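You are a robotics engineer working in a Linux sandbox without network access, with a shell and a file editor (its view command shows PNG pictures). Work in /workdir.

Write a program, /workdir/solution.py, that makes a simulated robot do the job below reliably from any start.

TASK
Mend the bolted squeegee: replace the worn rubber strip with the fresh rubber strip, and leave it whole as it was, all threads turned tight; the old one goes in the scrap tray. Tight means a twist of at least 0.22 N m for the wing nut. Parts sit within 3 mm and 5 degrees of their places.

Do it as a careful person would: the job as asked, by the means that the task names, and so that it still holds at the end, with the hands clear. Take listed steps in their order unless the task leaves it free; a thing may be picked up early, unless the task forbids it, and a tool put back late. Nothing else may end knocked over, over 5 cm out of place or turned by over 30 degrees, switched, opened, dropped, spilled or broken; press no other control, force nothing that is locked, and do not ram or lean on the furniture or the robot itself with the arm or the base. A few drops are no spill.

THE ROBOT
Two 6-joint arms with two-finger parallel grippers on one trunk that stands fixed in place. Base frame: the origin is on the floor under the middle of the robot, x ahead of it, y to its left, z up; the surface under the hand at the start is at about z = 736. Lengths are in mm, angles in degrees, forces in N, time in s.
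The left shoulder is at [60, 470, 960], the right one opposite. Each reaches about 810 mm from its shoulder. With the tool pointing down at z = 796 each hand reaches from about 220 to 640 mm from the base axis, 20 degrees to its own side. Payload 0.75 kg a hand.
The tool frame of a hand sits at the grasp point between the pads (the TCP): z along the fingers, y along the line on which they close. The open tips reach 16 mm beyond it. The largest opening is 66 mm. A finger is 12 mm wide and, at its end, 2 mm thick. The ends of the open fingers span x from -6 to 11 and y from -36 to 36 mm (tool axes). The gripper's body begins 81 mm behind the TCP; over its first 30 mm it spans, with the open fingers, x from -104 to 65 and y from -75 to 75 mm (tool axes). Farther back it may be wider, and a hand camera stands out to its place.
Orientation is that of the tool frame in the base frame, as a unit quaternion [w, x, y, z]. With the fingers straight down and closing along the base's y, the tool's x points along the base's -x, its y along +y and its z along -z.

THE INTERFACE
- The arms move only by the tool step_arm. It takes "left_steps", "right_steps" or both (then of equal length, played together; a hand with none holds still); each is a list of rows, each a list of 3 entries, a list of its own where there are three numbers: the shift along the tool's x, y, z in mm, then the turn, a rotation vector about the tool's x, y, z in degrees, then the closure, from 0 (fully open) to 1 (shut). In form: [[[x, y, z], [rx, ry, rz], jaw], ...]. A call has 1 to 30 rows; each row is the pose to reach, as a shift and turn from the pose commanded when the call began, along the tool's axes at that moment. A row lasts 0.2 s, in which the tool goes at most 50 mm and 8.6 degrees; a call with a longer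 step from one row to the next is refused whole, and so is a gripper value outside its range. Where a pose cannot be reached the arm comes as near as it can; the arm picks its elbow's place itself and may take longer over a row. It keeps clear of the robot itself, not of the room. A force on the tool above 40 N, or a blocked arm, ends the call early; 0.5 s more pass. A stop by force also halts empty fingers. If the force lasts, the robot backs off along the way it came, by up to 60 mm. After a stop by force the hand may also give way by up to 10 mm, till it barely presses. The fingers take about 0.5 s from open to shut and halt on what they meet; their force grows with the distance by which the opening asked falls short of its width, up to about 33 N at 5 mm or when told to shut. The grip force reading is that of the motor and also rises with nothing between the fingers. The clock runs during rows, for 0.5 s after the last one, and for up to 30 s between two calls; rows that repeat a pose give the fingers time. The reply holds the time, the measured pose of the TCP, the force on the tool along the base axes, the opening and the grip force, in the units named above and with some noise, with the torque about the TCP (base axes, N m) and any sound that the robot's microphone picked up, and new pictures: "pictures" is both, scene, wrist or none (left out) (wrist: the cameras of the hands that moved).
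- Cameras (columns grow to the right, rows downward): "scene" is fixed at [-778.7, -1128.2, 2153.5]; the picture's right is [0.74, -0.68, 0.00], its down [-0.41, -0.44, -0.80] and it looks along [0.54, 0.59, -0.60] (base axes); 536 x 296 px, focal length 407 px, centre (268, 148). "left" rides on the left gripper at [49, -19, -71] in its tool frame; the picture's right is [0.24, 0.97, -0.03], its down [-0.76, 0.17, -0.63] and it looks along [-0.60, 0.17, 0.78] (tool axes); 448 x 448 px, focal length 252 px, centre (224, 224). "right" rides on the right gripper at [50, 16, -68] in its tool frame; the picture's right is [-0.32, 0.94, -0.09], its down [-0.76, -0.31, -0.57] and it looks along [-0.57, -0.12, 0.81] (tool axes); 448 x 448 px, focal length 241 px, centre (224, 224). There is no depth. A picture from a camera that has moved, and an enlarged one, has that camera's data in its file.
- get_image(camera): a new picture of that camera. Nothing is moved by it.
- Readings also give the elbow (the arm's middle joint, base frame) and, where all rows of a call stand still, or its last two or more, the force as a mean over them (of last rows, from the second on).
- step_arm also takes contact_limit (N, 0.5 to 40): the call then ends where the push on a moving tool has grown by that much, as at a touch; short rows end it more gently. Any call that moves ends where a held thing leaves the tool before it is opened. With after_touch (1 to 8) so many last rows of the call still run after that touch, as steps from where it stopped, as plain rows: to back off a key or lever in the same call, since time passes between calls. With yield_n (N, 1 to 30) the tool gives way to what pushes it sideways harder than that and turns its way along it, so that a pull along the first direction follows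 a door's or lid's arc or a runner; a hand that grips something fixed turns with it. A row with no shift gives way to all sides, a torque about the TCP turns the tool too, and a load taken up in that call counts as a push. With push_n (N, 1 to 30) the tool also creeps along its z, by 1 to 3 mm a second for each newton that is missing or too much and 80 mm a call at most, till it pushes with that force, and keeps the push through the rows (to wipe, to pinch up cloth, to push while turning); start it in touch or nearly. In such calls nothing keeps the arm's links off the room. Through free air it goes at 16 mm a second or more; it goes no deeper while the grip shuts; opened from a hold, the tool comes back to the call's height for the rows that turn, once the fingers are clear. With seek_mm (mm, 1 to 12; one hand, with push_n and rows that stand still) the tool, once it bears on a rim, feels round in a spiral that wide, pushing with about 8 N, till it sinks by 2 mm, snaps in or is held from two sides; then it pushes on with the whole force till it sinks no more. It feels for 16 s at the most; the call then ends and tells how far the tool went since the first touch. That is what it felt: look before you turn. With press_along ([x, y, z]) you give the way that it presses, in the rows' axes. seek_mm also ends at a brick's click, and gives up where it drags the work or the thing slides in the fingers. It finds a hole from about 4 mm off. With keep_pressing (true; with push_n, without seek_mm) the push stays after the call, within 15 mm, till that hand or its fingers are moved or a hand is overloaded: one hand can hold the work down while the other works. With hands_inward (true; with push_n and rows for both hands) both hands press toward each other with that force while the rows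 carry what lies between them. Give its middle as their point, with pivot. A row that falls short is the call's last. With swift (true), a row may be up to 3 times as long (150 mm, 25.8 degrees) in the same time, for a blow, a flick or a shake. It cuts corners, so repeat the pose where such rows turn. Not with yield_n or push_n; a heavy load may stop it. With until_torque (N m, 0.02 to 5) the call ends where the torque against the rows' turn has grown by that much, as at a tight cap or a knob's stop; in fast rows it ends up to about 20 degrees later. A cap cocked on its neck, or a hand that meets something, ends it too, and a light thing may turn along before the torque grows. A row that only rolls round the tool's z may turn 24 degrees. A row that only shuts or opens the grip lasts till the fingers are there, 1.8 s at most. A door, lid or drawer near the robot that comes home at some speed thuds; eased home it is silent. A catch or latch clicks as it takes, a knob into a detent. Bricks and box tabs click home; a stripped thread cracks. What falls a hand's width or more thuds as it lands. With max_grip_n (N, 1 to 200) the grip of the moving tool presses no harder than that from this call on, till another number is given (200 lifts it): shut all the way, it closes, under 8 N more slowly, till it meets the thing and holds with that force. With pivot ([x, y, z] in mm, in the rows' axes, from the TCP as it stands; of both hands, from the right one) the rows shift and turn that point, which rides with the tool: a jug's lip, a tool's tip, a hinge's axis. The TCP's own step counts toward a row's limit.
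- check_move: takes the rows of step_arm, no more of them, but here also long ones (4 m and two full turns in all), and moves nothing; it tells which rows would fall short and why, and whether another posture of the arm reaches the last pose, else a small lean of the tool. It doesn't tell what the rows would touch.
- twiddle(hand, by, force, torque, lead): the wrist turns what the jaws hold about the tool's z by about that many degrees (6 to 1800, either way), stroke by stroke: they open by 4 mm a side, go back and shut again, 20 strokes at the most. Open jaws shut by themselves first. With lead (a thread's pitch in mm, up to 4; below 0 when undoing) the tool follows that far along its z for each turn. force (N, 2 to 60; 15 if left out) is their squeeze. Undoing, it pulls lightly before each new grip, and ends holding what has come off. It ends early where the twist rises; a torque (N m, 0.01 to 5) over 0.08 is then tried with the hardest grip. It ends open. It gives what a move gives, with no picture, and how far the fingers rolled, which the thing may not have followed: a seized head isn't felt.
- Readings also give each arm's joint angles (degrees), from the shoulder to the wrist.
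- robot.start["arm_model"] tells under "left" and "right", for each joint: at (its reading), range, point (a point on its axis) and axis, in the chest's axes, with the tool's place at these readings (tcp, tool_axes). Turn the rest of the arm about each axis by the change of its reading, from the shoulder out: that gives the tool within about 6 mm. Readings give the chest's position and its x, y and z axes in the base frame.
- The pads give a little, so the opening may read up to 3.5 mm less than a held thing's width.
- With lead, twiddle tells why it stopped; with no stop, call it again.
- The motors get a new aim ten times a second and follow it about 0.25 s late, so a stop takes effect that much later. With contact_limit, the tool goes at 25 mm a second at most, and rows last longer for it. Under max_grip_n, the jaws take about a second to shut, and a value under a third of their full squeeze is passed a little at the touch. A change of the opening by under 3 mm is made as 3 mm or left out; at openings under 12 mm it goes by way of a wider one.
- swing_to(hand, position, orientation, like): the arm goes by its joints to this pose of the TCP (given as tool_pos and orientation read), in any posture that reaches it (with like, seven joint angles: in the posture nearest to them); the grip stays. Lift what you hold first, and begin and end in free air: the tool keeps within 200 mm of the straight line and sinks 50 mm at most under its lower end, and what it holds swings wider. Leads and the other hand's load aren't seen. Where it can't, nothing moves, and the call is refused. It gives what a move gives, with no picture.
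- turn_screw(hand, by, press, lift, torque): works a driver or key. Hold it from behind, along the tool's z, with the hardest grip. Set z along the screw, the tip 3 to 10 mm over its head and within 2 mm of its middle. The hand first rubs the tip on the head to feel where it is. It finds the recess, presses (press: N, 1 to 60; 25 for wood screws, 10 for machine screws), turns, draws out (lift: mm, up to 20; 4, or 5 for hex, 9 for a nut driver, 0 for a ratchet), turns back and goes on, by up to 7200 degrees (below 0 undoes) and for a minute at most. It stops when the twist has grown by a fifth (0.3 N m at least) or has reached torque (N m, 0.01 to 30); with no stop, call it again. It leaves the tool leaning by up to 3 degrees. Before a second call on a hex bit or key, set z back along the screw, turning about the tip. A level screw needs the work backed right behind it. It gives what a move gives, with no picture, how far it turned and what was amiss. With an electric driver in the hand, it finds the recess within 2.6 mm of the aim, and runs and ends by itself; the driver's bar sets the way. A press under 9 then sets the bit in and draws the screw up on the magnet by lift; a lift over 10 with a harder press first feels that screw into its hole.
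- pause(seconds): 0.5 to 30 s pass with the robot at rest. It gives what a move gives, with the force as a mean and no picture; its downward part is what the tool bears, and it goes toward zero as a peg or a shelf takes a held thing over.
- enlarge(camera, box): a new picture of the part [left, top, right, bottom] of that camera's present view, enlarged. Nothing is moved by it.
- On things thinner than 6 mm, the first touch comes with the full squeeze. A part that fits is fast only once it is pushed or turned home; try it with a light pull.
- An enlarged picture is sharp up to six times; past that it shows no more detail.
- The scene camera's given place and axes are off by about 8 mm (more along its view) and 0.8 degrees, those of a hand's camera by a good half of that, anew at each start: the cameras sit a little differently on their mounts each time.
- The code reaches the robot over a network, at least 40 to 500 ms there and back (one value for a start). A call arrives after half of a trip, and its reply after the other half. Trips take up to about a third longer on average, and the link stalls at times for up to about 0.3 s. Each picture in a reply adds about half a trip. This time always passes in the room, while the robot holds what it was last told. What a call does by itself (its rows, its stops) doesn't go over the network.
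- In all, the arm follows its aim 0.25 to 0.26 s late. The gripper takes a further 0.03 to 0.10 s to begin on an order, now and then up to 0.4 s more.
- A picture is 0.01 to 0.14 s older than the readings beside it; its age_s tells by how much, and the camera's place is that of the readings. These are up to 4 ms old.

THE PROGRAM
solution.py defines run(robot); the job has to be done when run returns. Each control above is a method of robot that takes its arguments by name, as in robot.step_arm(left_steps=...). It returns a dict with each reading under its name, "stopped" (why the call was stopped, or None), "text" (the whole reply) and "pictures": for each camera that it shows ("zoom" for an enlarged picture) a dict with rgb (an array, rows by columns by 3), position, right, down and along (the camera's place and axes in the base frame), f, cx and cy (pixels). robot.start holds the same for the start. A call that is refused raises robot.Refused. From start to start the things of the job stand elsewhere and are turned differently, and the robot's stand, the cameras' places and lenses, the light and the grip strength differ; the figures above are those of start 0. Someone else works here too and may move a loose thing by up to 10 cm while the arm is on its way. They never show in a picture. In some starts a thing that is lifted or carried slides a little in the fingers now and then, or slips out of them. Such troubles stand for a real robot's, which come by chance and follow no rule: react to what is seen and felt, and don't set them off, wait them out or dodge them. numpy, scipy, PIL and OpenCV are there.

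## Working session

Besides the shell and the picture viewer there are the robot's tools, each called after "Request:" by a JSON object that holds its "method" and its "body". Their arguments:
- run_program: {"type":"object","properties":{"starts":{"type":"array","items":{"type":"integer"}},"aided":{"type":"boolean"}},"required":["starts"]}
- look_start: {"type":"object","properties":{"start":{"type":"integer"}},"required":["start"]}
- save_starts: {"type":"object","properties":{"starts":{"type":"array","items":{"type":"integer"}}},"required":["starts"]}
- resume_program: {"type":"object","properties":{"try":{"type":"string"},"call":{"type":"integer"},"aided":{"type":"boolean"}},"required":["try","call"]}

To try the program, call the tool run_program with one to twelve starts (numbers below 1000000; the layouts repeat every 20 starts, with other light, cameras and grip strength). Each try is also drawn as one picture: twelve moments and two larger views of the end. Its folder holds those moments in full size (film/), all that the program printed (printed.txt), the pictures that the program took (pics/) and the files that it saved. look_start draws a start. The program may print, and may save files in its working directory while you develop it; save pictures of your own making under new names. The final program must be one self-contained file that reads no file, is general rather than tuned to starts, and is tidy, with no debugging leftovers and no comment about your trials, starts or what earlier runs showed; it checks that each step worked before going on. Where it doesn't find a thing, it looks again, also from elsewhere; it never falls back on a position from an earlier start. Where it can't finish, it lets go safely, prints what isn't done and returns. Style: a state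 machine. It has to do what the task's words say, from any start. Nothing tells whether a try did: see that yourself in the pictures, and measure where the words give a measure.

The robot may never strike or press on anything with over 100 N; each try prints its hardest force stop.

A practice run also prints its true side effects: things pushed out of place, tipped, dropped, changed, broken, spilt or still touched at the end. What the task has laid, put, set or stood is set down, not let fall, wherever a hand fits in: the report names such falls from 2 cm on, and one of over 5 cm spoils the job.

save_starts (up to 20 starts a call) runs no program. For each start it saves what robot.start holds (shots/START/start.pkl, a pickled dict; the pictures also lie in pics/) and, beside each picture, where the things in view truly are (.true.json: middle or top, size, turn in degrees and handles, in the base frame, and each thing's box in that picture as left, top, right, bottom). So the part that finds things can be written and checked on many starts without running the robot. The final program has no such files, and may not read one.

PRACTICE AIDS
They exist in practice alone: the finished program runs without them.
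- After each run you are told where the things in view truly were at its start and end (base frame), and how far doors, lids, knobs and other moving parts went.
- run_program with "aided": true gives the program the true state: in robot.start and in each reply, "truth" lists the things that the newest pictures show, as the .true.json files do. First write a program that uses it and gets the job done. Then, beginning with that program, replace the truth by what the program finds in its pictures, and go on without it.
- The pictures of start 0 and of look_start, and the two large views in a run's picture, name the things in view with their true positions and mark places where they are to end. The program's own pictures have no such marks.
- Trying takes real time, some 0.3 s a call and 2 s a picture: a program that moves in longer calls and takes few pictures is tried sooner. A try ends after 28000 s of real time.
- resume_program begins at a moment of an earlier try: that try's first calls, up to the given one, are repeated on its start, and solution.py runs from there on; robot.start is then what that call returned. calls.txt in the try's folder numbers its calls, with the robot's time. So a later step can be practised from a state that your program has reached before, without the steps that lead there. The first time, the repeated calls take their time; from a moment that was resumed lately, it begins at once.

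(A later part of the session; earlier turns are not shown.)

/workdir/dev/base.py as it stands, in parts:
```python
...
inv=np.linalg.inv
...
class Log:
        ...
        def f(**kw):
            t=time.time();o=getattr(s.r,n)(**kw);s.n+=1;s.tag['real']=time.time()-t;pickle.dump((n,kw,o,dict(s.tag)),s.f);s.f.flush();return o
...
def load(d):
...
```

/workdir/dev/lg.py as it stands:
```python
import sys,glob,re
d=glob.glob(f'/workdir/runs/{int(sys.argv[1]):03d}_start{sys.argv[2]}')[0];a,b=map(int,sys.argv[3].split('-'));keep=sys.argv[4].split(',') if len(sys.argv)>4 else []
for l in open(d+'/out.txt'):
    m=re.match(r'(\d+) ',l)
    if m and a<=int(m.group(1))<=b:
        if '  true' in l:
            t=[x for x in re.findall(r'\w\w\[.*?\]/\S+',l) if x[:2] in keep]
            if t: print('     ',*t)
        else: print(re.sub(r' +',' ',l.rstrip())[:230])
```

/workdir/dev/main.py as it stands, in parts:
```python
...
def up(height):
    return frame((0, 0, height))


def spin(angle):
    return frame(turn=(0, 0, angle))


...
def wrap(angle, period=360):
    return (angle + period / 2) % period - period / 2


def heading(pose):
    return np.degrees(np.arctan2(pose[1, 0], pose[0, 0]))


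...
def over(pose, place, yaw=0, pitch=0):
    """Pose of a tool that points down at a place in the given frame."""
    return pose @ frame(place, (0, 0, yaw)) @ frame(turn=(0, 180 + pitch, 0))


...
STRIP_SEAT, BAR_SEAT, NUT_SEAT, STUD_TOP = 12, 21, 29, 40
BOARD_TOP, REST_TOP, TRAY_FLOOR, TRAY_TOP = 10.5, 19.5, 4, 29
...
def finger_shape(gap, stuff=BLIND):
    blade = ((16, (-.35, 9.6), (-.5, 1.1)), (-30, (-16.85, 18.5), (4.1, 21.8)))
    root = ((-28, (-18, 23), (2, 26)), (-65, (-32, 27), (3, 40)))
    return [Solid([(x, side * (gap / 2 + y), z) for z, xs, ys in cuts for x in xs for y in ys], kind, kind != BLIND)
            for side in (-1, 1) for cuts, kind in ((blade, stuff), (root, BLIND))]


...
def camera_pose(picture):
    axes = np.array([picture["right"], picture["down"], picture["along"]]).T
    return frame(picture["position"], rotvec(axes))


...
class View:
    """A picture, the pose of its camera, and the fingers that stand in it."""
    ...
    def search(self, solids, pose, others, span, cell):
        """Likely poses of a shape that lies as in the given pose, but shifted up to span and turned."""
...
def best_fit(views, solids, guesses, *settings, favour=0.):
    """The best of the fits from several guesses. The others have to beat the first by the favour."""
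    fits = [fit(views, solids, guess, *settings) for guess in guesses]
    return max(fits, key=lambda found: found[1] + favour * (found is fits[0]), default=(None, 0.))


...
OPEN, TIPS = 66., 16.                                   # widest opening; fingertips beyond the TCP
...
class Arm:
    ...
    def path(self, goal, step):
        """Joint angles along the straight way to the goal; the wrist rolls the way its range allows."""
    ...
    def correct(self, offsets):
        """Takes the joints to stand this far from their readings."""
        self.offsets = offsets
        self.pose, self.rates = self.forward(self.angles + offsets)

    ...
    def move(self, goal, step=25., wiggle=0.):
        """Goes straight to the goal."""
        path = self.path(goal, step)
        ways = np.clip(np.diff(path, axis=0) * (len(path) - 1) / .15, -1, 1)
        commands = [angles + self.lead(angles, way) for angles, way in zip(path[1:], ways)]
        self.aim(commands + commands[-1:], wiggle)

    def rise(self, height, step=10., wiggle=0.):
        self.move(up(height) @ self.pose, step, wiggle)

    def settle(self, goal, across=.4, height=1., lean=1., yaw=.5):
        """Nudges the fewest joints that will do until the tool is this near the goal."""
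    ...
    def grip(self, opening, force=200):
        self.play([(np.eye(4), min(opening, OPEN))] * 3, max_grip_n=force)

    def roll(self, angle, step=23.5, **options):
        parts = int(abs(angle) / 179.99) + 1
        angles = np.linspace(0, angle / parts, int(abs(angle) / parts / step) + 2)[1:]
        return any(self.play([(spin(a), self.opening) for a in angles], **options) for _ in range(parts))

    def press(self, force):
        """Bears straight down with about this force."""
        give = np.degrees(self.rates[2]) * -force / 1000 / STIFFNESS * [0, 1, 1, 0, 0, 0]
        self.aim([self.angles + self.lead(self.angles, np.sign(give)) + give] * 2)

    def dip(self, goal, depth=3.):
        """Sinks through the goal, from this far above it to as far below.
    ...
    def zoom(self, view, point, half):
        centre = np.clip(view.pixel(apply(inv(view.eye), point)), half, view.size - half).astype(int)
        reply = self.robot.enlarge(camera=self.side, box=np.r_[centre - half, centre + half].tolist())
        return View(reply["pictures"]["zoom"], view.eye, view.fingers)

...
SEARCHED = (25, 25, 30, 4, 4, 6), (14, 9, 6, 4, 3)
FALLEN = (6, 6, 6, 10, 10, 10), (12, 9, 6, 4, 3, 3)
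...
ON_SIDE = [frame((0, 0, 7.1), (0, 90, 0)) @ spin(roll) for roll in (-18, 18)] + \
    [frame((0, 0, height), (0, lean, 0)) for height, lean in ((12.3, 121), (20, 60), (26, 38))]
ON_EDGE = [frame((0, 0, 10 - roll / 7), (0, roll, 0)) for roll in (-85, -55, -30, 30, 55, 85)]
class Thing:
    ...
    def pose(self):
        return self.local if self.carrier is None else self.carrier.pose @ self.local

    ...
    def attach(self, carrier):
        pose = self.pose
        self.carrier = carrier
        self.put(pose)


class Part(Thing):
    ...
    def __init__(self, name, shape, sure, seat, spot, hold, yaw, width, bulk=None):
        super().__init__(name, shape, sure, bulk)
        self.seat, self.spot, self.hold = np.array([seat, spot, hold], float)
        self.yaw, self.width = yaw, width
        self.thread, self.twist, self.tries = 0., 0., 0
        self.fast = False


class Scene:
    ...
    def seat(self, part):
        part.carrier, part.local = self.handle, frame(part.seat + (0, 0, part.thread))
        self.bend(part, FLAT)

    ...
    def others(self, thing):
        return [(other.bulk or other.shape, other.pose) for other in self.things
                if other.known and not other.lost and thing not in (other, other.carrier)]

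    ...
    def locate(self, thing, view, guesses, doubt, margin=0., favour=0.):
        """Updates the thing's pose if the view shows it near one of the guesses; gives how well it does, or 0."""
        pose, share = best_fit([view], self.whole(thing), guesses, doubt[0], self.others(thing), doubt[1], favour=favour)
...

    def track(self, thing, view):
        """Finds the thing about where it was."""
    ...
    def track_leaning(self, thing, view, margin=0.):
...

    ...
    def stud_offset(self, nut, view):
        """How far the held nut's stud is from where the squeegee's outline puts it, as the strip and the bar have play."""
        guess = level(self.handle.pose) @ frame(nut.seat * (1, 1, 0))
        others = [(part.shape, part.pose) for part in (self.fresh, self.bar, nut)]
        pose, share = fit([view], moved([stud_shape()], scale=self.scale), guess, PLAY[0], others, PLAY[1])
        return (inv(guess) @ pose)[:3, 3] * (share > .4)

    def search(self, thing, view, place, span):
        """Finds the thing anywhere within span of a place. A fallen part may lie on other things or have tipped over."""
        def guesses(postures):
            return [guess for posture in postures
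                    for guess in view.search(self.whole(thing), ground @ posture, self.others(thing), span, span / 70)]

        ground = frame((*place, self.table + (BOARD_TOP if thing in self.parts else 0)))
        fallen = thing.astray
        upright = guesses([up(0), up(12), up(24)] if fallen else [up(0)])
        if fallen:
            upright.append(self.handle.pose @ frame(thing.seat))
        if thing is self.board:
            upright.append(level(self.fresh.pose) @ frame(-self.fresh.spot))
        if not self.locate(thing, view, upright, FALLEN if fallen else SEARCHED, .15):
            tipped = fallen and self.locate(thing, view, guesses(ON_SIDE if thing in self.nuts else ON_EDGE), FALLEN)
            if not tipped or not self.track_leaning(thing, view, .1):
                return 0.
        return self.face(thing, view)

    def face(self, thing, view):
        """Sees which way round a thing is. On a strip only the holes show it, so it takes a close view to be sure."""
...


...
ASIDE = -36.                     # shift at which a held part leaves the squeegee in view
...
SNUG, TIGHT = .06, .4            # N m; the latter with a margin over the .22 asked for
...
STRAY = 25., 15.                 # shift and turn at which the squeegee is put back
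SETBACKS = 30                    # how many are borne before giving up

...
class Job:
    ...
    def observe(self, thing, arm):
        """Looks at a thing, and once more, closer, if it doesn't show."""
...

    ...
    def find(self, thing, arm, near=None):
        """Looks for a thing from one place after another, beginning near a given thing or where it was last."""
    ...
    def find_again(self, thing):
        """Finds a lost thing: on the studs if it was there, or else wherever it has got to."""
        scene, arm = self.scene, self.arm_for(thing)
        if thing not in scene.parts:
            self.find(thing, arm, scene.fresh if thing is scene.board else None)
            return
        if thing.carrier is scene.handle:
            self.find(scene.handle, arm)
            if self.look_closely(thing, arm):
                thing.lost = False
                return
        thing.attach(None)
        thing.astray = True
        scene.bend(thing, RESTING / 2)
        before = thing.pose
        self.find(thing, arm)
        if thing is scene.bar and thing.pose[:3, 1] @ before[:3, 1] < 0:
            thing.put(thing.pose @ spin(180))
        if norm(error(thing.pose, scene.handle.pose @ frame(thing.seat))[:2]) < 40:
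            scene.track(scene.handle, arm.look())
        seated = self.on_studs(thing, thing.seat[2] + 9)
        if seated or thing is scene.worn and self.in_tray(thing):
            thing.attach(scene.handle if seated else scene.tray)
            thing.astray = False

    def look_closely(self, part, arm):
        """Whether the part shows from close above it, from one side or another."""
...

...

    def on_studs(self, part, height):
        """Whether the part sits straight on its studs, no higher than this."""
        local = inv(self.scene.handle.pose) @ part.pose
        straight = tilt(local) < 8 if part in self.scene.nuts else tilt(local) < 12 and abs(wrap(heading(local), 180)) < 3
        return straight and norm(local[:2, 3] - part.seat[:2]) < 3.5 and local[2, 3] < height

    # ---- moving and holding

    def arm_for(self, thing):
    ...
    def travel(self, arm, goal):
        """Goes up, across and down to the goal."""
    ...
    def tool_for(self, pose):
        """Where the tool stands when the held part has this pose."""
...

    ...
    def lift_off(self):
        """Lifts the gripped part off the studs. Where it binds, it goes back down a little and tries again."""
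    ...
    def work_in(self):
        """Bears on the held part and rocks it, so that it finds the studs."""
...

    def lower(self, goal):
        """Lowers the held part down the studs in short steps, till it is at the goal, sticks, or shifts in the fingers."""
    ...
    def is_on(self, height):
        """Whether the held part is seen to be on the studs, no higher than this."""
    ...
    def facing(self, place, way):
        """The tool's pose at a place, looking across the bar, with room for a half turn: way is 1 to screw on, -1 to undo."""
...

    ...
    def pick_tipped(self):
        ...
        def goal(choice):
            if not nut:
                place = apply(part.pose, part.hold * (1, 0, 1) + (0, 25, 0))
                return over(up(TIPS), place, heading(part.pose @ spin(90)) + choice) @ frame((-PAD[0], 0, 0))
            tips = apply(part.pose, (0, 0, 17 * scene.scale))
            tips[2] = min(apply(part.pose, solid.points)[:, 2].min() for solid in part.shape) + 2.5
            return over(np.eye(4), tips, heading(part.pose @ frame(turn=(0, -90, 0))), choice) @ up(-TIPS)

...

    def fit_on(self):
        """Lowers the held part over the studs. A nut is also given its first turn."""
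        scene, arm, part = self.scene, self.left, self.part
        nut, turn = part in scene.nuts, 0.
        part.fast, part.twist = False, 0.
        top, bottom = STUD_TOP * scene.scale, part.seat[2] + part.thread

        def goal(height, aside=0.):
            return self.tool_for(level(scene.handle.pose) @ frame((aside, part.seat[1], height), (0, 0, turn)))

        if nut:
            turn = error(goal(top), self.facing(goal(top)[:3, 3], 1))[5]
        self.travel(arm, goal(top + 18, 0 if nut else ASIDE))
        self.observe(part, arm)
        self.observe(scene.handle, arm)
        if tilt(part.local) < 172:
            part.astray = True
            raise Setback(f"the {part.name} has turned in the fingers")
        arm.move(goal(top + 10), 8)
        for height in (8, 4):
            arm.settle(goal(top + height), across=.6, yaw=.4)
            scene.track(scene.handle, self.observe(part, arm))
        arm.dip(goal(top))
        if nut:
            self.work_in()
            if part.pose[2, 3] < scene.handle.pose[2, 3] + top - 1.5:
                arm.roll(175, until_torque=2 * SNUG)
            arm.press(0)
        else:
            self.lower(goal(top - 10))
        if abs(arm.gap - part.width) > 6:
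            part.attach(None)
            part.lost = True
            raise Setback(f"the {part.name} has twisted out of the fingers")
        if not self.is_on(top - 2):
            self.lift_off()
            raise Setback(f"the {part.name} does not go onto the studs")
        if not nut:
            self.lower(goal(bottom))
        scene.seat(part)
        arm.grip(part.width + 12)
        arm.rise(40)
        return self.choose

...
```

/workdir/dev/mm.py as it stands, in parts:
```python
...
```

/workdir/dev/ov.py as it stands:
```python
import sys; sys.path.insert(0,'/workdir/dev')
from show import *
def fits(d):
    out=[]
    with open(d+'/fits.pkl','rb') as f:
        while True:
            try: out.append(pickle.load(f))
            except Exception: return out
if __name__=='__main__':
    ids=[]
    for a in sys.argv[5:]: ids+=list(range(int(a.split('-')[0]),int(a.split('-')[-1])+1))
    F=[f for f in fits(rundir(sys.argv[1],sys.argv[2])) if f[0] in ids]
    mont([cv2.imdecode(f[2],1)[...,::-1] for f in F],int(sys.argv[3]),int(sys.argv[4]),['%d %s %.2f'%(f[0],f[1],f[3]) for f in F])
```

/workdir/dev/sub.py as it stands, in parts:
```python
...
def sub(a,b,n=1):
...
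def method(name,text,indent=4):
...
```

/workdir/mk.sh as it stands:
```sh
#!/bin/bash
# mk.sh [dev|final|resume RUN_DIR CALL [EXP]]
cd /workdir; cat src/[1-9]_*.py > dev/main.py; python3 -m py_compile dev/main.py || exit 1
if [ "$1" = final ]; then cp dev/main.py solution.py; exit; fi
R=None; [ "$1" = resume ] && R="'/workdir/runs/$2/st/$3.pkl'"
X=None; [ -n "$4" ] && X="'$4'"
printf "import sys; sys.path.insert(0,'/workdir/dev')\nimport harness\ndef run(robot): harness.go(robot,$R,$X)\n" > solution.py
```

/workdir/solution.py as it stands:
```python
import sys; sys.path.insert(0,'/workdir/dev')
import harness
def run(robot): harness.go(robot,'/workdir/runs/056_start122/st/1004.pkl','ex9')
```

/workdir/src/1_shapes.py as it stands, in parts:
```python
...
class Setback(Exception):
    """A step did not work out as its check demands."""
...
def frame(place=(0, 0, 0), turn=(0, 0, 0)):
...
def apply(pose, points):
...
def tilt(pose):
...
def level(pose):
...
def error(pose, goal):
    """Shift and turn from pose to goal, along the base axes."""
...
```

```bash
cd /workdir; python3 dev/lg.py 56 122 1095-1170 wi | cut -c1-190; cat dev/r54c.py; python3 dev/mm.py 4 330 56:122:1107,1109,1117,1121,1131,1133,1156,1166
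```

```text
1095 l settle 5 [-0.1 -0.1 0.8 0.3 0.2 0.1]
1096 dip [ 0.3 -1. 0.9 -0.2 -0.3 0.1]
1097 press 4.0 [390.8 180.7 794.7]
1098 roll 2 q5 23 [390.8 181. 794.6] 32.0
1099 roll -4 q5 26 [390.7 181. 794.6] 32.0
1100 roll 4 q5 23 [390.7 181.2 794.6] 32.0
1101 roll -2 q5 24 [390.7 181.4 794.7] 32.0
1102 roll 175 q5 -150 [391.8 182.2 794.4] 32.0
1103 press 0 [391.9 182.2 794.3]
      wi[390, 185, 788]/-102/13 wi[376, 111, 777]/-139/0 wi[565, 253, 759]/-94/0
1104 SEE wing nut 0.67 FAIL [389.6 183.7 773. ] h -10.4 d [-0.9 0.8 0.3 0. -2. 1.3] loc [-0.3 0.2 21.7]
1104 SEE wing nut 0.83 [390.2 184.8 775. ] h -10.7 d [-0.3 1.8 2.3 6. 2.1 0.2] loc [-1.1 -1.6 19.5]
1104 SEE squeegee 0.66 FAIL [380.1 107.7 740.2] h -5.2 d [-2. -1.5 5. 0.3 -0.2 2. ]
1104 SEE squeegee 0.66 [380.1 107.7 740.2] h -5.2 d [-2. -1.5 5. 0.3 -0.2 2. ]
1105 l move [391.9 182.2 810. ] err [ 0.2 -0.4 1.7 -0.1 -0.1 0.1] q5 -150
      wi[389, 186, 802]/-102/13 wi[376, 111, 777]/-139/0 wi[565, 253, 759]/-94/0
1106 SEE squeegee 0.59 FAIL [380.5 107. 742. ] h -5.1 d [ 0.4 -0.7 1.8 0.1 -0. 0.1]
1106 SEE squeegee 0.59 [380.5 107. 742. ] h -5.1 d [ 0.4 -0.7 1.8 0.1 -0. 0.1]
1107 l move [356.6 189.9 810.4] err [ 0.8 -0.3 2.4 -0.1 -0.2 -0. ] q5 -148
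      wi[354, 193, 803]/-102/13 wi[376, 111, 777]/-139/0 wi[565, 253, 759]/-94/0
1108 SEE squeegee 0.71 FAIL [378.2 109.5 735.8] h -4.7 d [-2.2 2.5 -6.2 -0.3 -0.5 0.4]
1108 SEE squeegee 0.71 [378.2 109.5 735.8] h -4.7 d [-2.2 2.5 -6.2 -0.3 -0.5 0.4]
1109 l move [391.9 182.2 810. ] err [ 0.1 -0.5 1.4 -0.3 -0.1 0.1] q5 -150
1110 l move [391.9 182.2 794.3] err [ 0.4 -1.1 0. -0.4 -0.2 0.2] q5 -150
1111 l move [391.9 182.2 794.3] err [ 0. -0.8 0.2 -0.2 -0.2 -0. ] q5 -150
1111 !!! SETBACK fit_on the wing nut binds on the studs
1111 === STATE recover wing nut
1113 r grip 57 55.1
1114 r move [ 300. -423.1 985.1] err [ 0.3 0.1 0.4 0. -0.1 -0. ] q5 11
1116 l grip 57 56.8
1117 l move [391.9 182.9 835.1] err [-0.5 0.1 0.4 -0.1 -0.1 0.1] q5 -150
1119 l move [380.1 107.7 975.1] err [-0.7 -0.9 0.5 -0.1 0.1 0.2] q5 46
      wi[418, 183, 760]/-76/180 wi[376, 111, 777]/-139/0 wi[565, 253, 759]/-94/0
1120 SEE squeegee 0.95 [377.6 108.7 735.5] h -5.0 d [-2.8 -2.5 0.4 -0.4 -1.6 5. ]
1120 SEE squeegee 0.95 [377.7 108.7 735.4] h -5.0 d [ 0.1 -0. -0.1 -0. -0.2 0. ]
1121 l move [382.7 179.6 844.6] err [ 0.3 0.2 -0.1 -0.1 -0.1 -0.1] q5 43
      wi[418, 183, 760]/-76/180 wi[376, 111, 777]/-139/0 wi[565, 253, 759]/-94/0
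1122 SEE squeegee 0.95 [377.3 110. 734.7] h -5.0 d [-0.4 1.3 -0.7 -0. -0.3 -0. ]
1122 SEE wing nut 0.17 FAIL [382.2 179.5 768.6] h -27.8 d [-1.1 -1.1 -0.5 0. -0. -2.8] loc [ 0. 71. 34.4]
1123 l move [383.2 180.7 844.1] err [-0.1 -0.5 0.7 0. -0. -0.2] q5 -17
      wi[418, 183, 760]/-76/180 wi[376, 111, 777]/-139/0 wi[565, 253, 759]/-94/0
1124 SEE squeegee 0.95 [377.9 109.9 735.1] h -4.9 d [ 0.7 -0.1 0.4 -0.1 -0.3 0.1]
1124 SEE wing nut 0.16 FAIL [383.6 181. 769.2] h -45.7 d [-0.2 0.4 -0.2 -0. -0. -0.8] loc [ 0. 71. 34.4]
1125 l move [383.8 180.6 844.3] err [ 0. 0.1 -0.5 -0. 0. 0.1] q5 103
      wi[418, 183, 760]/-76/180 wi[376, 111, 777]/-139/0 wi[565, 253, 759]/-94/0
1126 SEE squeegee 0.95 [377. 108.8 735.4] h -5.0 d [-0.9 -1.1 0.3 -0.1 -0.2 -0. ]
1126 SEE wing nut 0.11 FAIL [383.4 179.3 769.6] h -61.4 d [ 0.4 -0.3 -0. 0. 0. 3.5] loc [ 0. 71. 34.4]
1127 l move [383. 179.6 855.1] err [-0.2 -0.4 0.4 -0. 0.1 -0.3] q5 34
      wi[418, 183, 760]/-76/180 wi[376, 111, 777]/-139/0 wi[565, 253, 759]/-94/0
1128 SEE wing nut 0.61 [420.8 180.7 756.7] h -8.8 d [ 2.3 1.1 -0.9 -2.4 0.8 1.2]
1128 SEE wing nut 0.63 [420.9 180.6 756.6] h 171.3 d [ 0.1 -0.1 -0.1 0.1 -0.2 0.2]
1129 l move [420.9 180.6 831.6] err [ 0.7 -1.2 0.8 -0.2 -0.2 -0.1] q5 40
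      wi[418, 183, 760]/-76/180 wi[376, 111, 777]/-139/0 wi[565, 253, 759]/-94/0
1130 SEE wing nut 0.57 [420.8 181.1 756.4] h 169.8 d [-0.1 0.5 -0.1 -0. -0. -1.5]
      wi[418, 183, 760]/-76/180 wi[376, 111, 777]/-139/0 wi[565, 253, 759]/-94/0
1131 SEE squeegee 0.92 [377. 110. 735.4] h -4.9 d [ 0. 1.2 -0. -0.3 -0.2 0.1]
1131 === STATE pick wing nut
1132 l move [420.8 181.1 811.1] err [ 0.9 -1.1 -0.2 0. 0.1 -0.3] q5 30
      wi[418, 183, 760]/-76/180 wi[376, 111, 777]/-139/0 wi[565, 253, 759]/-94/0
1133 SEE wing nut 0.61 [421. 181.1 756.2] h 172.0 d [ 0.2 -0. -0.2 0. -0. 2.2]
1134 l move [421. 181.1 800.8] err [-0.1 -0.2 -0.6 0. 0.1 -0.1] q5 32
1135 l move [421. 181.1 780.8] err [ 0.5 -0.4 0.4 -0. -0.1 -0.1] q5 32
      wi[418, 183, 760]/-76/180 wi[376, 111, 777]/-139/0 wi[565, 253, 759]/-94/0
1136 SEE wing nut 0.58 [421.1 181.1 756.1] h -130.8 d [ 0.1 0.1 -0.1 0. 0. -2.8]
1146 l settle 10 [0.8 0.7 0.4 0. 0.1 0. ]
1147 l grip 0 11.6
1147 !!! SETBACK pick the fingers shut on 12 mm, not on 35 mm
1147 === STATE recover wing nut
1149 r grip 57 55.1
1150 r move [ 300. -423.1 985.1] err [ 0.2 0.1 0.4 0. -0.1 -0. ] q5 11
1152 l grip 57 56.4
1153 l move [422.8 182.2 835.1] err [-0.1 0.3 0.7 0. -0.2 0.1] q5 89
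1153 === STATE pick wing nut
1154 l move [421.1 181.1 810.7] err [ 0.7 -0.9 1.5 -0. 0. 0.1] q5 89
      wi[421, 188, 760]/-44/180 wi[422, 102, 777]/-109/0 wi[562, 257, 759]/-95/0
1155 SEE wing nut 0.19 FAIL [421.1 181.7 756.3] h -151.9 d [-0.1 0.5 0.2 -0. -0. -1.1]
1156 SEE wing nut 0.17 FAIL [422. 181.3 756.5] h -126.9 d [0.9 0.2 0.4 0. 0. 3.9]
1156 !!! SETBACK pick the wing nut is not where it was
1156 === STATE recover wing nut
1158 r grip 57 55.1
1159 r move [ 300. -423.1 985.1] err [ 0.2 0.1 0.4 0. -0.1 -0. ] q5 11
1161 l grip 57 56.4
1162 l move [420.9 182.1 835.1] err [ 0.1 0.5 0.6 -0. -0.2 -0.1] q5 89
1163 l move [421.1 181.1 855.1] err [-0.7 -0.2 0.7 0. 0.2 -0.2] q5 33
      wi[421, 188, 760]/-44/180 wi[422, 102, 777]/-109/0 wi[562, 257, 759]/-95/0
1164 SEE wing nut 0.76 [426.3 186. 745.5] h -125.0 d [-0.8 2.9 -0.1 -0.2 -4.7 4.9]
1164 SEE wing nut 0.72 [426.2 186.1 745.5] h 55.0 d [-0. 0. -0. 0.1 -0.2 -0. ]
1165 l move [426.2 186.1 820.5] err [ 0.6 -0.7 0. 0. -0.1 -0.1] q5 39
      wi[421, 188, 760]/-44/180 wi[422, 102, 777]/-109/0 wi[562, 257, 759]/-95/0
1166 SEE wing nut 0.47 [427.1 185.9 745.9] h 60.9 d [ 0.9 -0.1 0.4 0. 0. 5.9]
1166 === STATE pick wing nut
1167 l move [427.1 185.9 800.5] err [ 1.8 -2. 2. -0.4 -0.3 -0.3] q5 -80
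      wi[421, 188, 760]/-44/180 wi[422, 102, 777]/-109/0 wi[562, 257, 759]/-95/0
1168 SEE wing nut 0.21 FAIL [427.5 185.6 745.9] h 140.8 d [ 0.3 -0.3 0.1 0. 0. -0. ]
1169 SEE wing nut 0.24 FAIL [427.6 186.5 745.4] h 57.8 d [ 0.5 0.6 -0.4 -0. 0. -3.1]
1169 !!! SETBACK pick the wing nut is not where it was
1169 === STATE recover wing nut
from r54 import *
import time
nut=d['part'];nut.attach(None);nut.astray=nut.lost=True
def view2(i):
    v=view(i);v.fingers=[(finger_shape(53.5),arm.pose)];return v
H.put(frame((363,123,745.4),(0,0,7)));print(sc.track(H,view2(1119)),H.pose[:3,3],heading(H.pose))
if __name__=='__main__':
  ims=[]
  for i in (1119,1121,1123,1125,1127,1129,1131,1133,1135,1137,1139,1141,1189,1191,1193):
    v=view2(i);t=time.time();s=sc.search(nut,v,arm.pose[:2,3],138);print(i,arm.pose[:3,3],s,nut.pose[:3,3],tilt(nut.pose),time.time()-t)
    ims.append(overlay(v,nut.shape,nut.pose,sc.others(nut),1))
  cv2.imwrite('/workdir/pics/m.png',np.vstack([np.hstack(ims[i:i+3]) for i in (0,3)])[...,::-1])
```

View /workdir/pics/m.png

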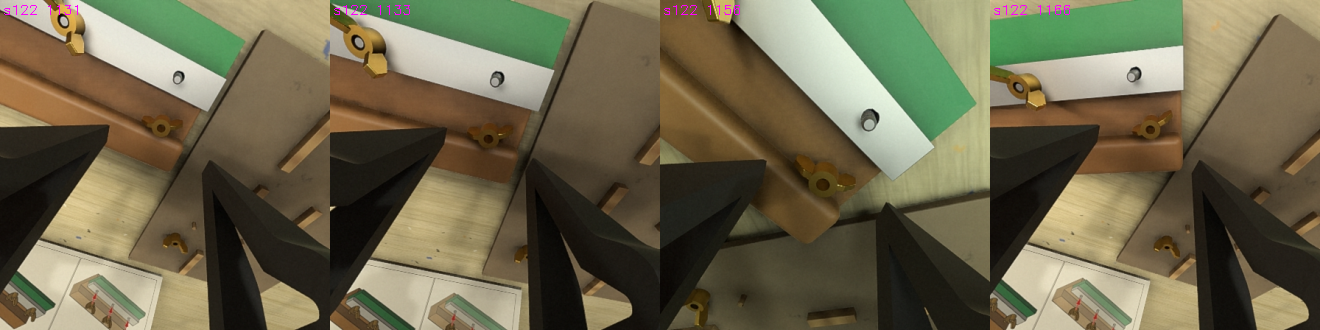

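```bash
cd /workdir; cat dev/r54.py; cat > dev/p1.py <<'E'
from sub import *
method('fit_on','''
    def fit_on(self):
        """Lowers the held part over the studs. A nut is also given its first turn."""
        scene, arm, part = self.scene, self.left, self.part
        nut, turn, aim = part in scene.nuts, 0., np.array(REAIM[part.misses % len(REAIM)])
        part.fast, part.twist = False, 0.
        top, bottom = STUD_TOP * scene.scale, part.seat[2] + part.thread

        def goal(height, aside=0.):
            return self.tool_for(level(scene.handle.pose) @ frame((*aim + (aside, part.seat[1]), height), (0, 0, turn)))

        if nut:
            turn = error(goal(top), self.facing(goal(top)[:3, 3], 1))[5]
        self.travel(arm, goal(top + 10) @ frame((-10, 0, 0)) if nut else goal(top + 18, ASIDE))
        self.observe(part, arm)
        view = self.observe(scene.handle, arm)
        if tilt(part.local) < 172:
            part.astray = True
            raise Setback(f"the {part.name} has turned in the fingers")
        if nut:
            aim = aim + scene.stud_offset(part, arm.zoom(view, apply(part.pose, (0, 0, -3)) + 3 * arm.pose[:3, 0], 64))
        arm.move(goal(top + 10), 8)
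        for height in (8, 4):
            arm.settle(goal(top + height), across=.6, yaw=.4)
            scene.track(scene.handle, self.observe(part, arm))
        arm.dip(goal(top))
        if nut:
            self.work_in()
        else:
            self.lower(goal(top - 10))
        if abs(arm.gap - part.width) > 6:
            part.attach(None)
            part.lost = True
            raise Setback(f"the {part.name} has twisted out of the fingers")
        if not self.is_on(top - (1.2 if nut else 2)):
            part.misses += 1
            self.lift_off()
            raise Setback(f"the {part.name} does not go onto the studs")
        if nut:
            arm.roll(175, until_torque=2 * SNUG)
            arm.press(0)
        else:
            self.lower(goal(bottom))
        scene.seat(part)
        arm.grip(part.width + 12)
        arm.rise(40)
        return self.choose
''')
sub('SETBACKS = 30 ','REAIM = (0, 0), (0, .7), (0, -.7), (.7, 0), (-.7, 0)      # shifts of the aim after each miss of the studs\nSETBACKS = 30 ')
sub('self.thread, self.twist, self.tries = 0., 0., 0','self.thread, self.twist, self.tries, self.misses = 0., 0., 0, 0')
sub('return (inv(guess) @ pose)[:3, 3] * (share > .4)','return (inv(guess) @ pose)[:2, 3] * (share > .4)')
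E
cd dev && python3 p1.py; cd ..; python3 dev/lg.py 56 113 660-760 fr,bo | grep -n "" | sed -n 1,200p | grep -A14 -B30 "SETBACK" | cut -c1-170 | head -70
```

```text
import sys,pickle,json,cv2,numpy as np
sys.path.insert(0,'/workdir/dev')
import main as M; from main import *
from harness import overlay
u=pickle.Unpickler(open('/workdir/runs/055_start111/st/912.pkl','rb'));u.persistent_load=lambda i:None;d,name=u.load()
for t in d["scene"].things: t.__dict__.setdefault("astray",False)
sc,arm=d['scene'],d['left'];H=sc.handle
st=json.load(open('/workdir/runs/054_start111/pics/000_left.json'))
def cam(j):
    j=j.get('camera',j) if isinstance(j.get('camera'),dict) else j;return j
nominal=inv(arm.tool_at_home)@camera_pose(cam(st))
def view(i):
    j=cam(json.load(open(f'/workdir/runs/054_start111/pics/{i}_left.json')));j['rgb']=cv2.imread(f'/workdir/runs/054_start111/pics/{i}_left.png')[...,::-1]
    tool=camera_pose(j)@inv(nominal);off=arm.offsets;arm.correct(off*0);arm.angles=arm.path(tool,50)[-1];arm.correct(off)
    return View(j,arm.pose@arm.camera,[(finger_shape(31.2),arm.pose)])
if __name__=='__main__':
    ims=[]
    v=view(1001);H.put(frame((365,124,745.3),(0,0,7)));print(sc.locate(H,v,[H.pose],NEAR),H.pose[:3,3],heading(H.pose));good=level(H.pose)
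    for i in (991,992,1001,1009,1074,1075,1082,1084):
        v=view(i);H.put(good);print(i,'nut',round(sc.track(d['part'],v),2),d['part'].pose[:3,3],d['part'].local[:3,3],round(tilt(d['part'].local),1))
        p,s=fit([v],sc.whole(H),good,NEAR[0],sc.others(H),NEAR[1]);print('   first',round(s,2),(inv(good)@p)[:3,3],(inv(p)@d['part'].pose)[:3,3])
        ims.append(overlay(v,sc.whole(H),p,sc.others(H),1))
        s=sc.track(H,v);print('   track',round(s,2),(inv(good)@H.pose)[:3,3])
    cv2.imwrite('/workdir/pics/m.png',np.vstack([np.hstack(ims[i:i+4]) for i in (0,4)])[...,::-1])
30:684 l move [382.2 106.4 787.7] err [ 2. -1.8 2.6 -0.4 -0.3 -0.3] q5 -17
31:686 l move [382.2 106.4 793.7] err [-0.3 0.1 0.8 -0.1 -0. 0.5] q5 -17
32:      bo[419, 123, 764]/-68/5 fr[379, 106, 775]/-67/1
33:687 SEE squeegee 0.63 FAIL [392.9 113.4 738.9] h 23.1 d [ 0.3 -1.8 0.5 -0. -0.1 -0.7]
34:687 SEE squeegee 0.63 [392.9 113.4 738.9] h 23.1 d [ 0.3 -1.8 0.5 -0. -0.1 -0.7]
35:688 l move [382.2 106.4 787.7] err [ 1.4 -1.5 3.2 -0.1 -0.2 0.3] q5 -17
36:690 l move [382.2 106.4 793.7] err [ 0.7 -1.1 2.6 -0.4 -0.3 0.5] q5 -17
37:      bo[417, 125, 764]/-67/4 fr[378, 108, 773]/-67/2
38:691 SEE squeegee 0.55 FAIL [392.5 115.1 738.4] h 24.0 d [-0.2 -0.1 -0. -0.2 0. 0.1]
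39:691 SEE squeegee 0.82 [397.4 109.7 736.5] h 24.6 d [-2.5 -0.2 -1.9 0.1 0.2 0.8]
40:691 droop [9, 9]
41:693 l move [382.2 106.4 799.7] err [ 1.8 -1.7 3.4 -0.5 -0.4 -0.9] q5 -16
42:      bo[415, 125, 766]/-66/7 fr[377, 108, 779]/-66/2
43:694 SEE squeegee 0.72 [396.6 109.3 735.8] h 25.3 d [-0.8 -0.4 -0.8 -0. 0.1 0.7]
44:694 droop [9, 9]
45:696 l move [382.2 106.4 805.7] err [ 0. 0.3 3.5 -0.1 -0.3 0. ] q5 -17
46:      bo[416, 122, 770]/-67/9 fr[378, 106, 784]/-67/1
47:697 SEE squeegee 0.66 FAIL [397.8 107.8 737.5] h 23.9 d [ 1.2 -1.5 1.7 -0.1 -0.2 -1.5]
48:697 SEE squeegee 0.66 [397.8 107.8 737.5] h 23.9 d [ 1.2 -1.5 1.7 -0.1 -0.2 -1.5]
49:698 l move [382.2 106.4 789.7] err [ 1.4 -1.1 3.3 -0.3 -0.2 -0.5] q5 -16
50:700 l move [382.2 106.4 795.7] err [ 0.3 -0.8 2.2 -0.3 -0.2 0.9] q5 -18
51:      bo[418, 124, 764]/-67/5 fr[379, 107, 775]/-68/1
52:701 SEE squeegee 0.76 [397.6 109.8 736.2] h 24.0 d [ 1.1 0.5 0.4 0.1 0. -1.3]
53:701 droop [9, 6]
54:703 l move [382.2 106.4 801.7] err [ 0.4 0.1 2.4 -0.1 -0.2 0.5] q5 -18
55:      bo[416, 123, 767]/-67/8 fr[378, 106, 781]/-67/1
56:704 SEE squeegee 0.71 FAIL [396.6 108.4 736. ] h 23.6 d [-1.1 -1.5 -0.2 -0.1 -0. -0.4]
57:704 SEE squeegee 0.71 [396.6 108.4 736. ] h 23.6 d [-1.1 -1.5 -0.2 -0.1 -0. -0.4]
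58:705 l move [382.2 106.4 789.7] err [ 1.5 -1.6 2.3 -0.3 -0.3 0.5] q5 -17
59:706 l move [382.2 106.4 787.7] err [ 0. 0.5 -0.3 0.2 0.1 -0.6] q5 -16
60:706 !!! SETBACK fit_on the fresh strip binds on the studs
61:706 === STATE recover fresh strip
62:708 r grip 58 56.7
63:709 r move [ 300. -422.8 988. ] err [-0.9 0.5 1.5 0.1 -0.1 -0.1] q5 12
64:711 l grip 58 57.7
65:712 l move [382.6 105.9 838. ] err [ 0.2 -0.8 0.8 -0.1 0.1 -0.1] q5 -16
66:713 l move [392.6 115.2 978. ] err [ 0.7 -0.5 2.9 -0.1 0.1 -0.1] q5 43
67:      bo[419, 123, 760]/-67/0 fr[378, 106, 756]/-67/0
68:714 SEE squeegee 0.94 [393. 116.7 737.7] h 24.4 d [-0.9 0.7 -0.2 1. -1.3 4.4]
69:714 SEE squeegee 0.94 [393.1 116.7 737.7] h 24.4 d [ 0. 0. -0. 0.1 -0.1 0. ]
70:715 l move [392.8 116.4 825.2] err [ 0.9 -0.7 -1.5 -0. -0.2 0.2] q5 46
71:      bo[419, 123, 760]/-67/0 fr[378, 106, 756]/-67/0
72:716 SEE squeegee 0.91 [391.5 114.7 738.3] h 24.1 d [-1.6 -1.9 0.6 -0.1 0. -0.3]
73:716 === STATE press_home fresh strip
74:717 l grip 14 13.7
```

```bash
cd /workdir; python3 dev/lg.py 56 113 660-680 fr,bo | cut -c1-170 | tail -32
```

```text
      bo[420, 125, 760]/-67/0 fr[415, 407, 783]/-86/0
660 SEE fresh strip 0.96 [426.9 413. 780.7] h 4.0 d [-0. 0. -0. -0. 0. -0.] loc [ 4.1 12.8 19.9]
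660 === STATE fit_on fresh strip
661 l move [414.5 408. 838. ] err [ 0.4 -0.6 1.2 -0.1 -0. -0.3] q5 -76
662 l move [350.3 94.2 838. ] err [ 3.9 -1.4 -0.1 0.2 0.1 -0. ] q5 -15
663 l move [350.3 94.2 818.1] err [ 3. 0.2 1.2 -0.1 -0.1 -0.1] q5 -15
      bo[420, 125, 760]/-67/0 fr[344, 94, 797]/-67/0
664 SEE fresh strip 0.93 [357.3 102.9 797. ] h 23.5 d [-0.1 0.1 0.1 0.1 -0. 0. ] loc [ 4.2 12.8 19.8]
      bo[420, 125, 760]/-67/0 fr[344, 94, 797]/-67/0
665 SEE squeegee 0.88 [393.4 116.8 738.8] h 23.4 d [-0.1 -0.3 0.3 -0.2 -0.2 0. ]
666 l move [383.3 108.1 810.4] err [-0.2 0. 1.3 -0.2 -0.1 0. ] q5 -19
      bo[420, 125, 760]/-67/0 fr[380, 108, 790]/-67/0
667 SEE fresh strip 0.96 [393.6 116.7 789.1] h 23.3 d [ 0.1 -0.1 -0. 0. -0.3 -0. ] loc [ 4. 12.8 19.9]
667 SEE squeegee 0.86 [393.3 116.5 738.6] h 23.7 d [-0. -0.3 -0.2 -0. 0. 0.4]
670 l settle 3 [ 0.5 0.2 0.7 -0.3 0.1 0. ]
      bo[419, 125, 761]/-67/1 fr[379, 107, 785]/-67/0
671 SEE fresh strip 0.87 [392.6 116.7 784.2] h 23.7 d [-0.2 0.2 0.6 -1.3 1.2 -0. ] loc [ 4.4 12.7 19.3]
671 SEE squeegee 0.85 [393. 115.6 738.4] h 24.0 d [-0.3 -0.9 -0.2 -0. 0. 0.2]
676 l settle 5 [-0.2 0.3 -0.1 0.3 0.4 0. ]
677 dip [ 0.7 -0.2 2.2 -0.1 -0. -0.1]
678 l move [382.9 106.2 793.4] err [ 0.3 -0. 1.7 -0. -0.2 0.4] q5 -17
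679 l move [382.9 106.2 789.1] err [ 0.7 -0.2 1.4 -0.1 0.1 0.2] q5 -17
      bo[419, 124, 760]/-67/0 fr[379, 107, 770]/-67/2
680 droop [6, 9]
680 SEE fresh strip 0.79 [394.8 110.5 769.1] h 23.8 d [ 0. 0.2 0.4 0.7 -0.9 -0. ] loc [-1.5 12.8 18.9]
680 SEE squeegee 0.84 [392.6 115.2 738.4] h 23.8 d [-0.4 -0.4 0. -0.2 -0.1 -0.1]
```

```bash
cd /workdir; cat > dev/p1.py <<'E'
from sub import *
method('on_studs','''
    def on_studs(self, part, height):
        """Whether the part sits straight on its studs, no higher than this."""
        local, nut = inv(self.scene.handle.pose) @ part.pose, part in self.scene.nuts
        straight = tilt(local) < 8 if nut else tilt(local) < 12 and abs(wrap(heading(local), 180)) < 3
        slack = 8 if part.carrier is self.left and not nut else 3.5
        return straight and norm(local[:2, 3] - part.seat[:2]) < slack and local[2, 3] < height
''')
sub('''        if thing.carrier is scene.handle:
            self.find(scene.handle, arm)
            if self.look_closely(thing, arm):
                thing.lost = False
                return
''','''        if arm is self.left:
            self.find(scene.handle, arm)
        if thing.carrier is scene.handle and self.look_closely(thing, arm):
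            thing.lost = False
            return
''')
sub('for height, lean in ((12.3, 121), (20, 60), (26, 38))]','for height, lean in ((20.5, 180), (12.3, 121), (20, 60), (26, 38))]')
sub('''            return over(np.eye(4), tips, heading(part.pose @ frame(turn=(0, -90, 0))), choice) @ up(-TIPS)''',
'''            toward_wings = heading(part.pose @ spin(90)) + np.copysign(90, part.pose[2, 0])
            return over(np.eye(4), tips, toward_wings, choice) @ up(-TIPS)''')
E
cd dev && python3 p1.py; cd ..; ./mk.sh dev
cat > dev/r56.py <<'E'
import sys,pickle,json,cv2,numpy as np,time
sys.path.insert(0,'/workdir/dev')
import main as M; from main import *
from harness import overlay
D='/workdir/runs/056_start122'
u=pickle.Unpickler(open(D+'/st/1131.pkl','rb'));u.persistent_load=lambda i:None;d,name=u.load()
sc,arm=d['scene'],d['left'];H=sc.handle;nut=d['part']
def cam(j): return j.get('camera',j) if isinstance(j.get('camera'),dict) else j
nominal=inv(arm.tool_at_home)@camera_pose(cam(json.load(open(D+'/pics/000_left.json'))))
def view(i,gap=56.8):
    j=cam(json.load(open(f'{D}/pics/{i}_left.json')));j['rgb']=cv2.imread(f'{D}/pics/{i}_left.png')[...,::-1]
    tool=camera_pose(j)@inv(nominal);off=arm.offsets;arm.correct(off*0);arm.angles=arm.path(tool,50)[-1];arm.correct(off)
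    return View(j,arm.pose@arm.camera,[(finger_shape(gap),arm.pose)])
if __name__=='__main__':
  for i in (1128,1130,1133):
    v=view(i);ground=frame((420,181,sc.table+BOARD_TOP))
    for k,post in [('u0',up(0)),('u12',up(12))]+list(enumerate(ON_SIDE)):
        G=v.search(nut.shape,ground@post,sc.others(nut),138,138/70)
        p,s=best_fit([v],nut.shape,G,FALLEN[0],sc.others(nut),FALLEN[1])
        print(i,k,len(G),round(s,2),p is not None and (p[:3,3],round(tilt(p))))
E
python3 dev/r56.py
```

```text
Traceback (most recent call last):
  File "/workdir/dev/r56.py", line 16, in <module>
    v=view(i);ground=frame((420,181,sc.table+BOARD_TOP))
  File "/workdir/dev/r56.py", line 11, in view
    j=cam(json.load(open(f'{D}/pics/{i}_left.json')));j['rgb']=cv2.imread(f'{D}/pics/{i}_left.png')[...,::-1]
                    ~~~~^^^^^^^^^^^^^^^^^^^^^^^^^^^
FileNotFoundError: [Errno 2] No such file or directory: '/workdir/runs/056_start122/pics/1128_left.json'
```

```bash
cd /workdir; ls runs/056_start122; ls runs/056_start122/pics | wc -l; ls runs/056_start122/pics | head -5; cat dev/ov.py; cat dev/base.py; df -h . | tail -1
```

```text
calls.txt
film
film.png
fits.pkl
log.pkl
out.txt
pics
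printed.txt
solution.py
st
640
000_left.json
000_left.png
000_right.json
000_right.png
000_scene.json
import sys; sys.path.insert(0,'/workdir/dev')
from show import *
def fits(d):
    out=[]
    with open(d+'/fits.pkl','rb') as f:
        while True:
            try: out.append(pickle.load(f))
            except Exception: return out
if __name__=='__main__':
    ids=[]
    for a in sys.argv[5:]: ids+=list(range(int(a.split('-')[0]),int(a.split('-')[-1])+1))
    F=[f for f in fits(rundir(sys.argv[1],sys.argv[2])) if f[0] in ids]
    mont([cv2.imdecode(f[2],1)[...,::-1] for f in F],int(sys.argv[3]),int(sys.argv[4]),['%d %s %.2f'%(f[0],f[1],f[3]) for f in F])
import numpy as np, pickle, os, time
from scipy.spatial.transform import Rotation as Rot
np.set_printoptions(precision=2,suppress=True,linewidth=200)
def q2R(q): return Rot.from_quat([q[1],q[2],q[3],q[0]]).as_matrix()
def R2q(R):
    x,y,z,w=Rot.from_matrix(R).as_quat(); return [float(w),float(x),float(y),float(z)]
def rv2R(v): return Rot.from_rotvec(v,degrees=True).as_matrix()
def R2rv(R): return Rot.from_matrix(R).as_rotvec(degrees=True)
def mk(R=np.eye(3),p=(0,0,0)):
    T=np.eye(4);T[:3,:3]=R;T[:3,3]=p;return T
inv=np.linalg.inv
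DOWN=np.diag([-1.,1,-1])
def pose(p,yaw,pitch=0):
    return mk(rv2R([0,0,yaw])@rv2R([0,pitch,0])@DOWN,p)
IDX=[0,1,3,4,5,6]
class Kin:
    def __init__(s,start,h):
        m=start['arm_model'][h]; c=np.array(start['chest position'])
        s.q0=np.array(m['at'])[IDX]; s.pt=np.array(m['point'])[IDX]+c; a=np.array(m['axis'])[IDX]; s.ax=a/np.linalg.norm(a,axis=1)[:,None]
        s.rng=np.array(m['range'])[IDX]
        s.T0=mk(Rot.from_matrix(np.array(m['tool_axes']).T).as_matrix(),np.array(m['tcp'])+c)
    def fk(s,q,jac=False):
        T=np.eye(4);A=[];P=[]
        for a,p,d in zip(s.ax,s.pt,q-s.q0):
            A.append(T[:3,:3]@a);P.append(T[:3,:3]@p+T[:3,3])
            R=rv2R(a*d);T=T@mk(R,p-R@p)
        T=T@s.T0
        if not jac: return T
        A=np.array(A);P=np.array(P)
        return T,np.vstack([np.cross(A,T[:3,3]-P).T*np.pi/180,A.T])
    def ik(s,T,q):
        q=np.array(q,float)
        for i in range(50):
            F,J=s.fk(q,True); e=np.r_[T[:3,3]-F[:3,3],R2rv(T[:3,:3]@F[:3,:3].T)]
            if np.abs(e).max()<1e-3: break
            d=np.linalg.solve(J.T@J+1e-4*np.eye(6),J.T@e); q+=d*min(1,20/np.abs(d).max())
        return q
class Log:
    def __init__(s,robot): s.r=robot;s.start=robot.start;s.Refused=robot.Refused;s.f=open('log.pkl','wb');pickle.dump(('start',{},robot.start,{}),s.f);s.n=0;s.tag={}
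    def __getattr__(s,n):
        def f(**kw):
            t=time.time();o=getattr(s.r,n)(**kw);s.n+=1;s.tag['real']=time.time()-t;pickle.dump((n,kw,o,dict(s.tag)),s.f);s.f.flush();return o
        return f
def load(d):
    import os
    k=min([int(f[:-4]) for f in os.listdir(d+'/st')] or [0]) if os.path.isdir(d+'/st') else 0
    L=[('none',{},{},0)]*(k if k>5 else 0)
    with open(d+'/log.pkl','rb') as f:
        while True:
            try:L.append(pickle.load(f))
            except Exception:break
    return L
class Arm:
    def __init__(s,robot,h):
        s.r=robot;s.h=h;s.last=robot.start;s.kin=Kin(robot.start,h)
        s.cmd=s.T;s.jaw=0
    @property
    def T(s): return mk(q2R(s.last[s.h+'_orientation']),s.last[s.h+'_tool_pos'])
    @property
    def q(s): return s.kin.ik(s.T,np.array(s.last[s.h+'_joint angles'])[IDX])
    def swing(s,T):
        s.r.tag['cmd']=T
        s.last=s.r.swing_to(hand=s.h,position=[float(x) for x in T[:3,3]],orientation=R2q(T[:3,:3]));s.cmd=T;s.show()
    def show(s):
        o=s.last;print(s.r.n,o['t'],'cmd',s.cmd[:3,3],'err',s.T[:3,3]-s.cmd[:3,3],R2rv(s.T[:3,:3]@s.cmd[:3,:3].T),'dq',s.kin.ik(s.cmd,s.q)-s.q,o[s.h+'_ft_force'],o[s.h+'_finger_gap'],o['stopped'])
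    def rows(s,Ts,**kw):
        rows=[]
        for T in Ts:
            D=inv(s.cmd)@T;rows.append([[float(x) for x in D[:3,3]],[float(x) for x in R2rv(D[:3,:3])],s.jaw])
        s.r.tag['cmd']=Ts[-1]
        s.last=s.r.step_arm(**{s.h+'_steps':rows},**kw);s.cmd=Ts[-1];s.show();return s.last
    def go(s,T,step=30,hold=0,**kw):
        D=inv(s.cmd)@T;d=D[:3,3];rv=R2rv(D[:3,:3])
        n=int(max(1,np.ceil(np.linalg.norm(d)/step),np.ceil(np.linalg.norm(rv)/8)))
        return s.rows([s.cmd@mk(rv2R(rv*k/n),d*k/n) for k in range(1,n+1)]+[T]*hold,**kw)
/dev/vda        252G   12G   70G  14% /
```

```bash
cd /workdir; cat > dev/r56.py <<'E'
import sys,pickle,json,cv2,numpy as np,time
sys.path.insert(0,'/workdir/dev')
import main as M; from main import *
from harness import overlay
from base import load
from ov import fits
D='/workdir/runs/056_start122'
u=pickle.Unpickler(open(D+'/st/1131.pkl','rb'));u.persistent_load=lambda i:None;d,name=u.load()
sc,arm=d['scene'],d['left'];H=sc.handle;nut=d['part']
L=load(D);F={f[0]:f for f in fits(D)}
def view(i):
    eye=F[i][5];return M.View(L[i][2]['pictures']['left'],eye,[(M.finger_shape(L[i-1][2]['left_finger_gap']),eye@inv(arm.camera))])
if __name__=='__main__':
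  for i in (1128,1130,1133):
    v=view(i);ground=frame((420,181,sc.table+BOARD_TOP))
    for k,post in [('u0',up(0)),('u12',up(12))]+list(enumerate(ON_SIDE)):
        G=v.search(nut.shape,ground@post,sc.others(nut),138,138/70)
        p,s=best_fit([v],nut.shape,G,FALLEN[0],sc.others(nut),FALLEN[1])
        print(i,k,len(G),round(s,2),p is not None and (p[:3,3],round(tilt(p))))
E
python3 dev/r56.py
```

```text
1128 u0 6 0.7 (array([424. , 181.2, 746.5]), 2)
1128 u12 6 0.48 (array([420.8, 180.8, 757.3]), 2)
1128 0 6 0.45 (array([437.1, 186. , 755.6]), 88)
1128 1 6 0.46 (array([420. , 175.8, 752.9]), 91)
1128 2 6 0.75 (array([422. , 181.1, 765.4]), 180)
1128 3 6 0.32 (array([419.1, 173. , 757.9]), 123)
1128 4 6 0.32 (array([425.4, 182.8, 765.9]), 60)
1128 5 6 0.4 (array([420.7, 182. , 771.5]), 35)
1130 u0 6 0.67 (array([423.4, 181.6, 748. ]), 3)
1130 u12 6 0.59 (array([420.9, 181.2, 756. ]), 0)
1130 0 6 0.4 (array([418.8, 186.2, 753.2]), 92)
1130 1 6 0.34 (array([434.7, 186.2, 754.8]), 90)
1130 2 6 0.85 (array([421.4, 181.3, 766.9]), 179)
1130 3 6 0.34 (array([419. , 173.8, 757.3]), 121)
1130 4 6 0.3 (array([425.1, 182.5, 763.6]), 57)
1130 5 6 0.33 (array([420.8, 181.3, 770.7]), 38)
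1133 u0 6 0.65 (array([423.7, 180.9, 748.8]), 3)
1133 u12 6 0.58 (array([421.4, 181.1, 755.6]), 1)
1133 0 6 0.42 (array([436.1, 186.8, 755.2]), 89)
1133 1 6 0.24 (array([434.5, 186.5, 753.4]), 90)
1133 2 6 0.83 (array([421.9, 181. , 766.4]), 179)
1133 3 6 0.33 (array([419. , 184.3, 758.5]), 120)
1133 4 6 0.35 (array([424.9, 182.3, 762.9]), 53)
1133 5 6 0.39 (array([419.4, 181.3, 770.6]), 34)
```

```bash
cd /workdir; cat > dev/p1.py <<'E'
from sub import *
sub('''        if not self.locate(thing, view, upright, FALLEN if fallen else SEARCHED, .15):
            tipped = fallen and self.locate(thing, view, guesses(ON_SIDE if thing in self.nuts else ON_EDGE), FALLEN)
            if not tipped or not self.track_leaning(thing, view, .1):
                return 0.
        return self.face(thing, view)
''','''        share = self.locate(thing, view, upright, FALLEN if fallen else SEARCHED, .15)
        # A nut on its wings looks much like an upright one, so the better fit decides.
        if fallen and (thing in self.nuts or not share):
            tipped = guesses(ON_SIDE if thing in self.nuts else ON_EDGE)
            if self.locate(thing, view, tipped, FALLEN, max(share - thing.sure, 0)):
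                share = self.track_leaning(thing, view, .1)
        return share and self.face(thing, view)
''')
E
cd dev && python3 p1.py; cd ..; ./mk.sh dev; cat > dev/r56b.py <<'E'
from r56 import *
nut.astray=nut.lost=True
for i in (1128,1130,1133):
    t=time.time();s=sc.search(nut,view(i),np.array([400,180]),138);print(i,s,nut.pose[:3,3],tilt(nut.pose),time.time()-t)
E
cd dev; python3 r56b.py; cd ..; for s in 128 121 103 127; do grep -n "SETBACK" runs/056_start$s/out.txt; done
```

```text
1128 0.75 [421.9 181.  765.8] 179.38245218131294 5.078553915023804
1130 0.8518518518518519 [421.3 181.3 767.2] 179.42545311582185 5.0709288120269775
1133 0.8333333333333334 [421.6 181.1 767. ] 179.26553616543683 5.287181615829468
82:56 !!! SETBACK unscrew the fingers shut on 12 mm, not on 32 mm
760:643 !!! SETBACK pick the worn strip binds on the studs
836:694 !!! SETBACK pick the worn strip binds on the studs
1086:878 !!! SETBACK pick the wing nut is not where it was
980:813 !!! SETBACK pick the wing nut is not where it was
723:567 !!! SETBACK park stopped in row 6 (left hand): the held thing left the tool; the commanded pose is now the measured one
```

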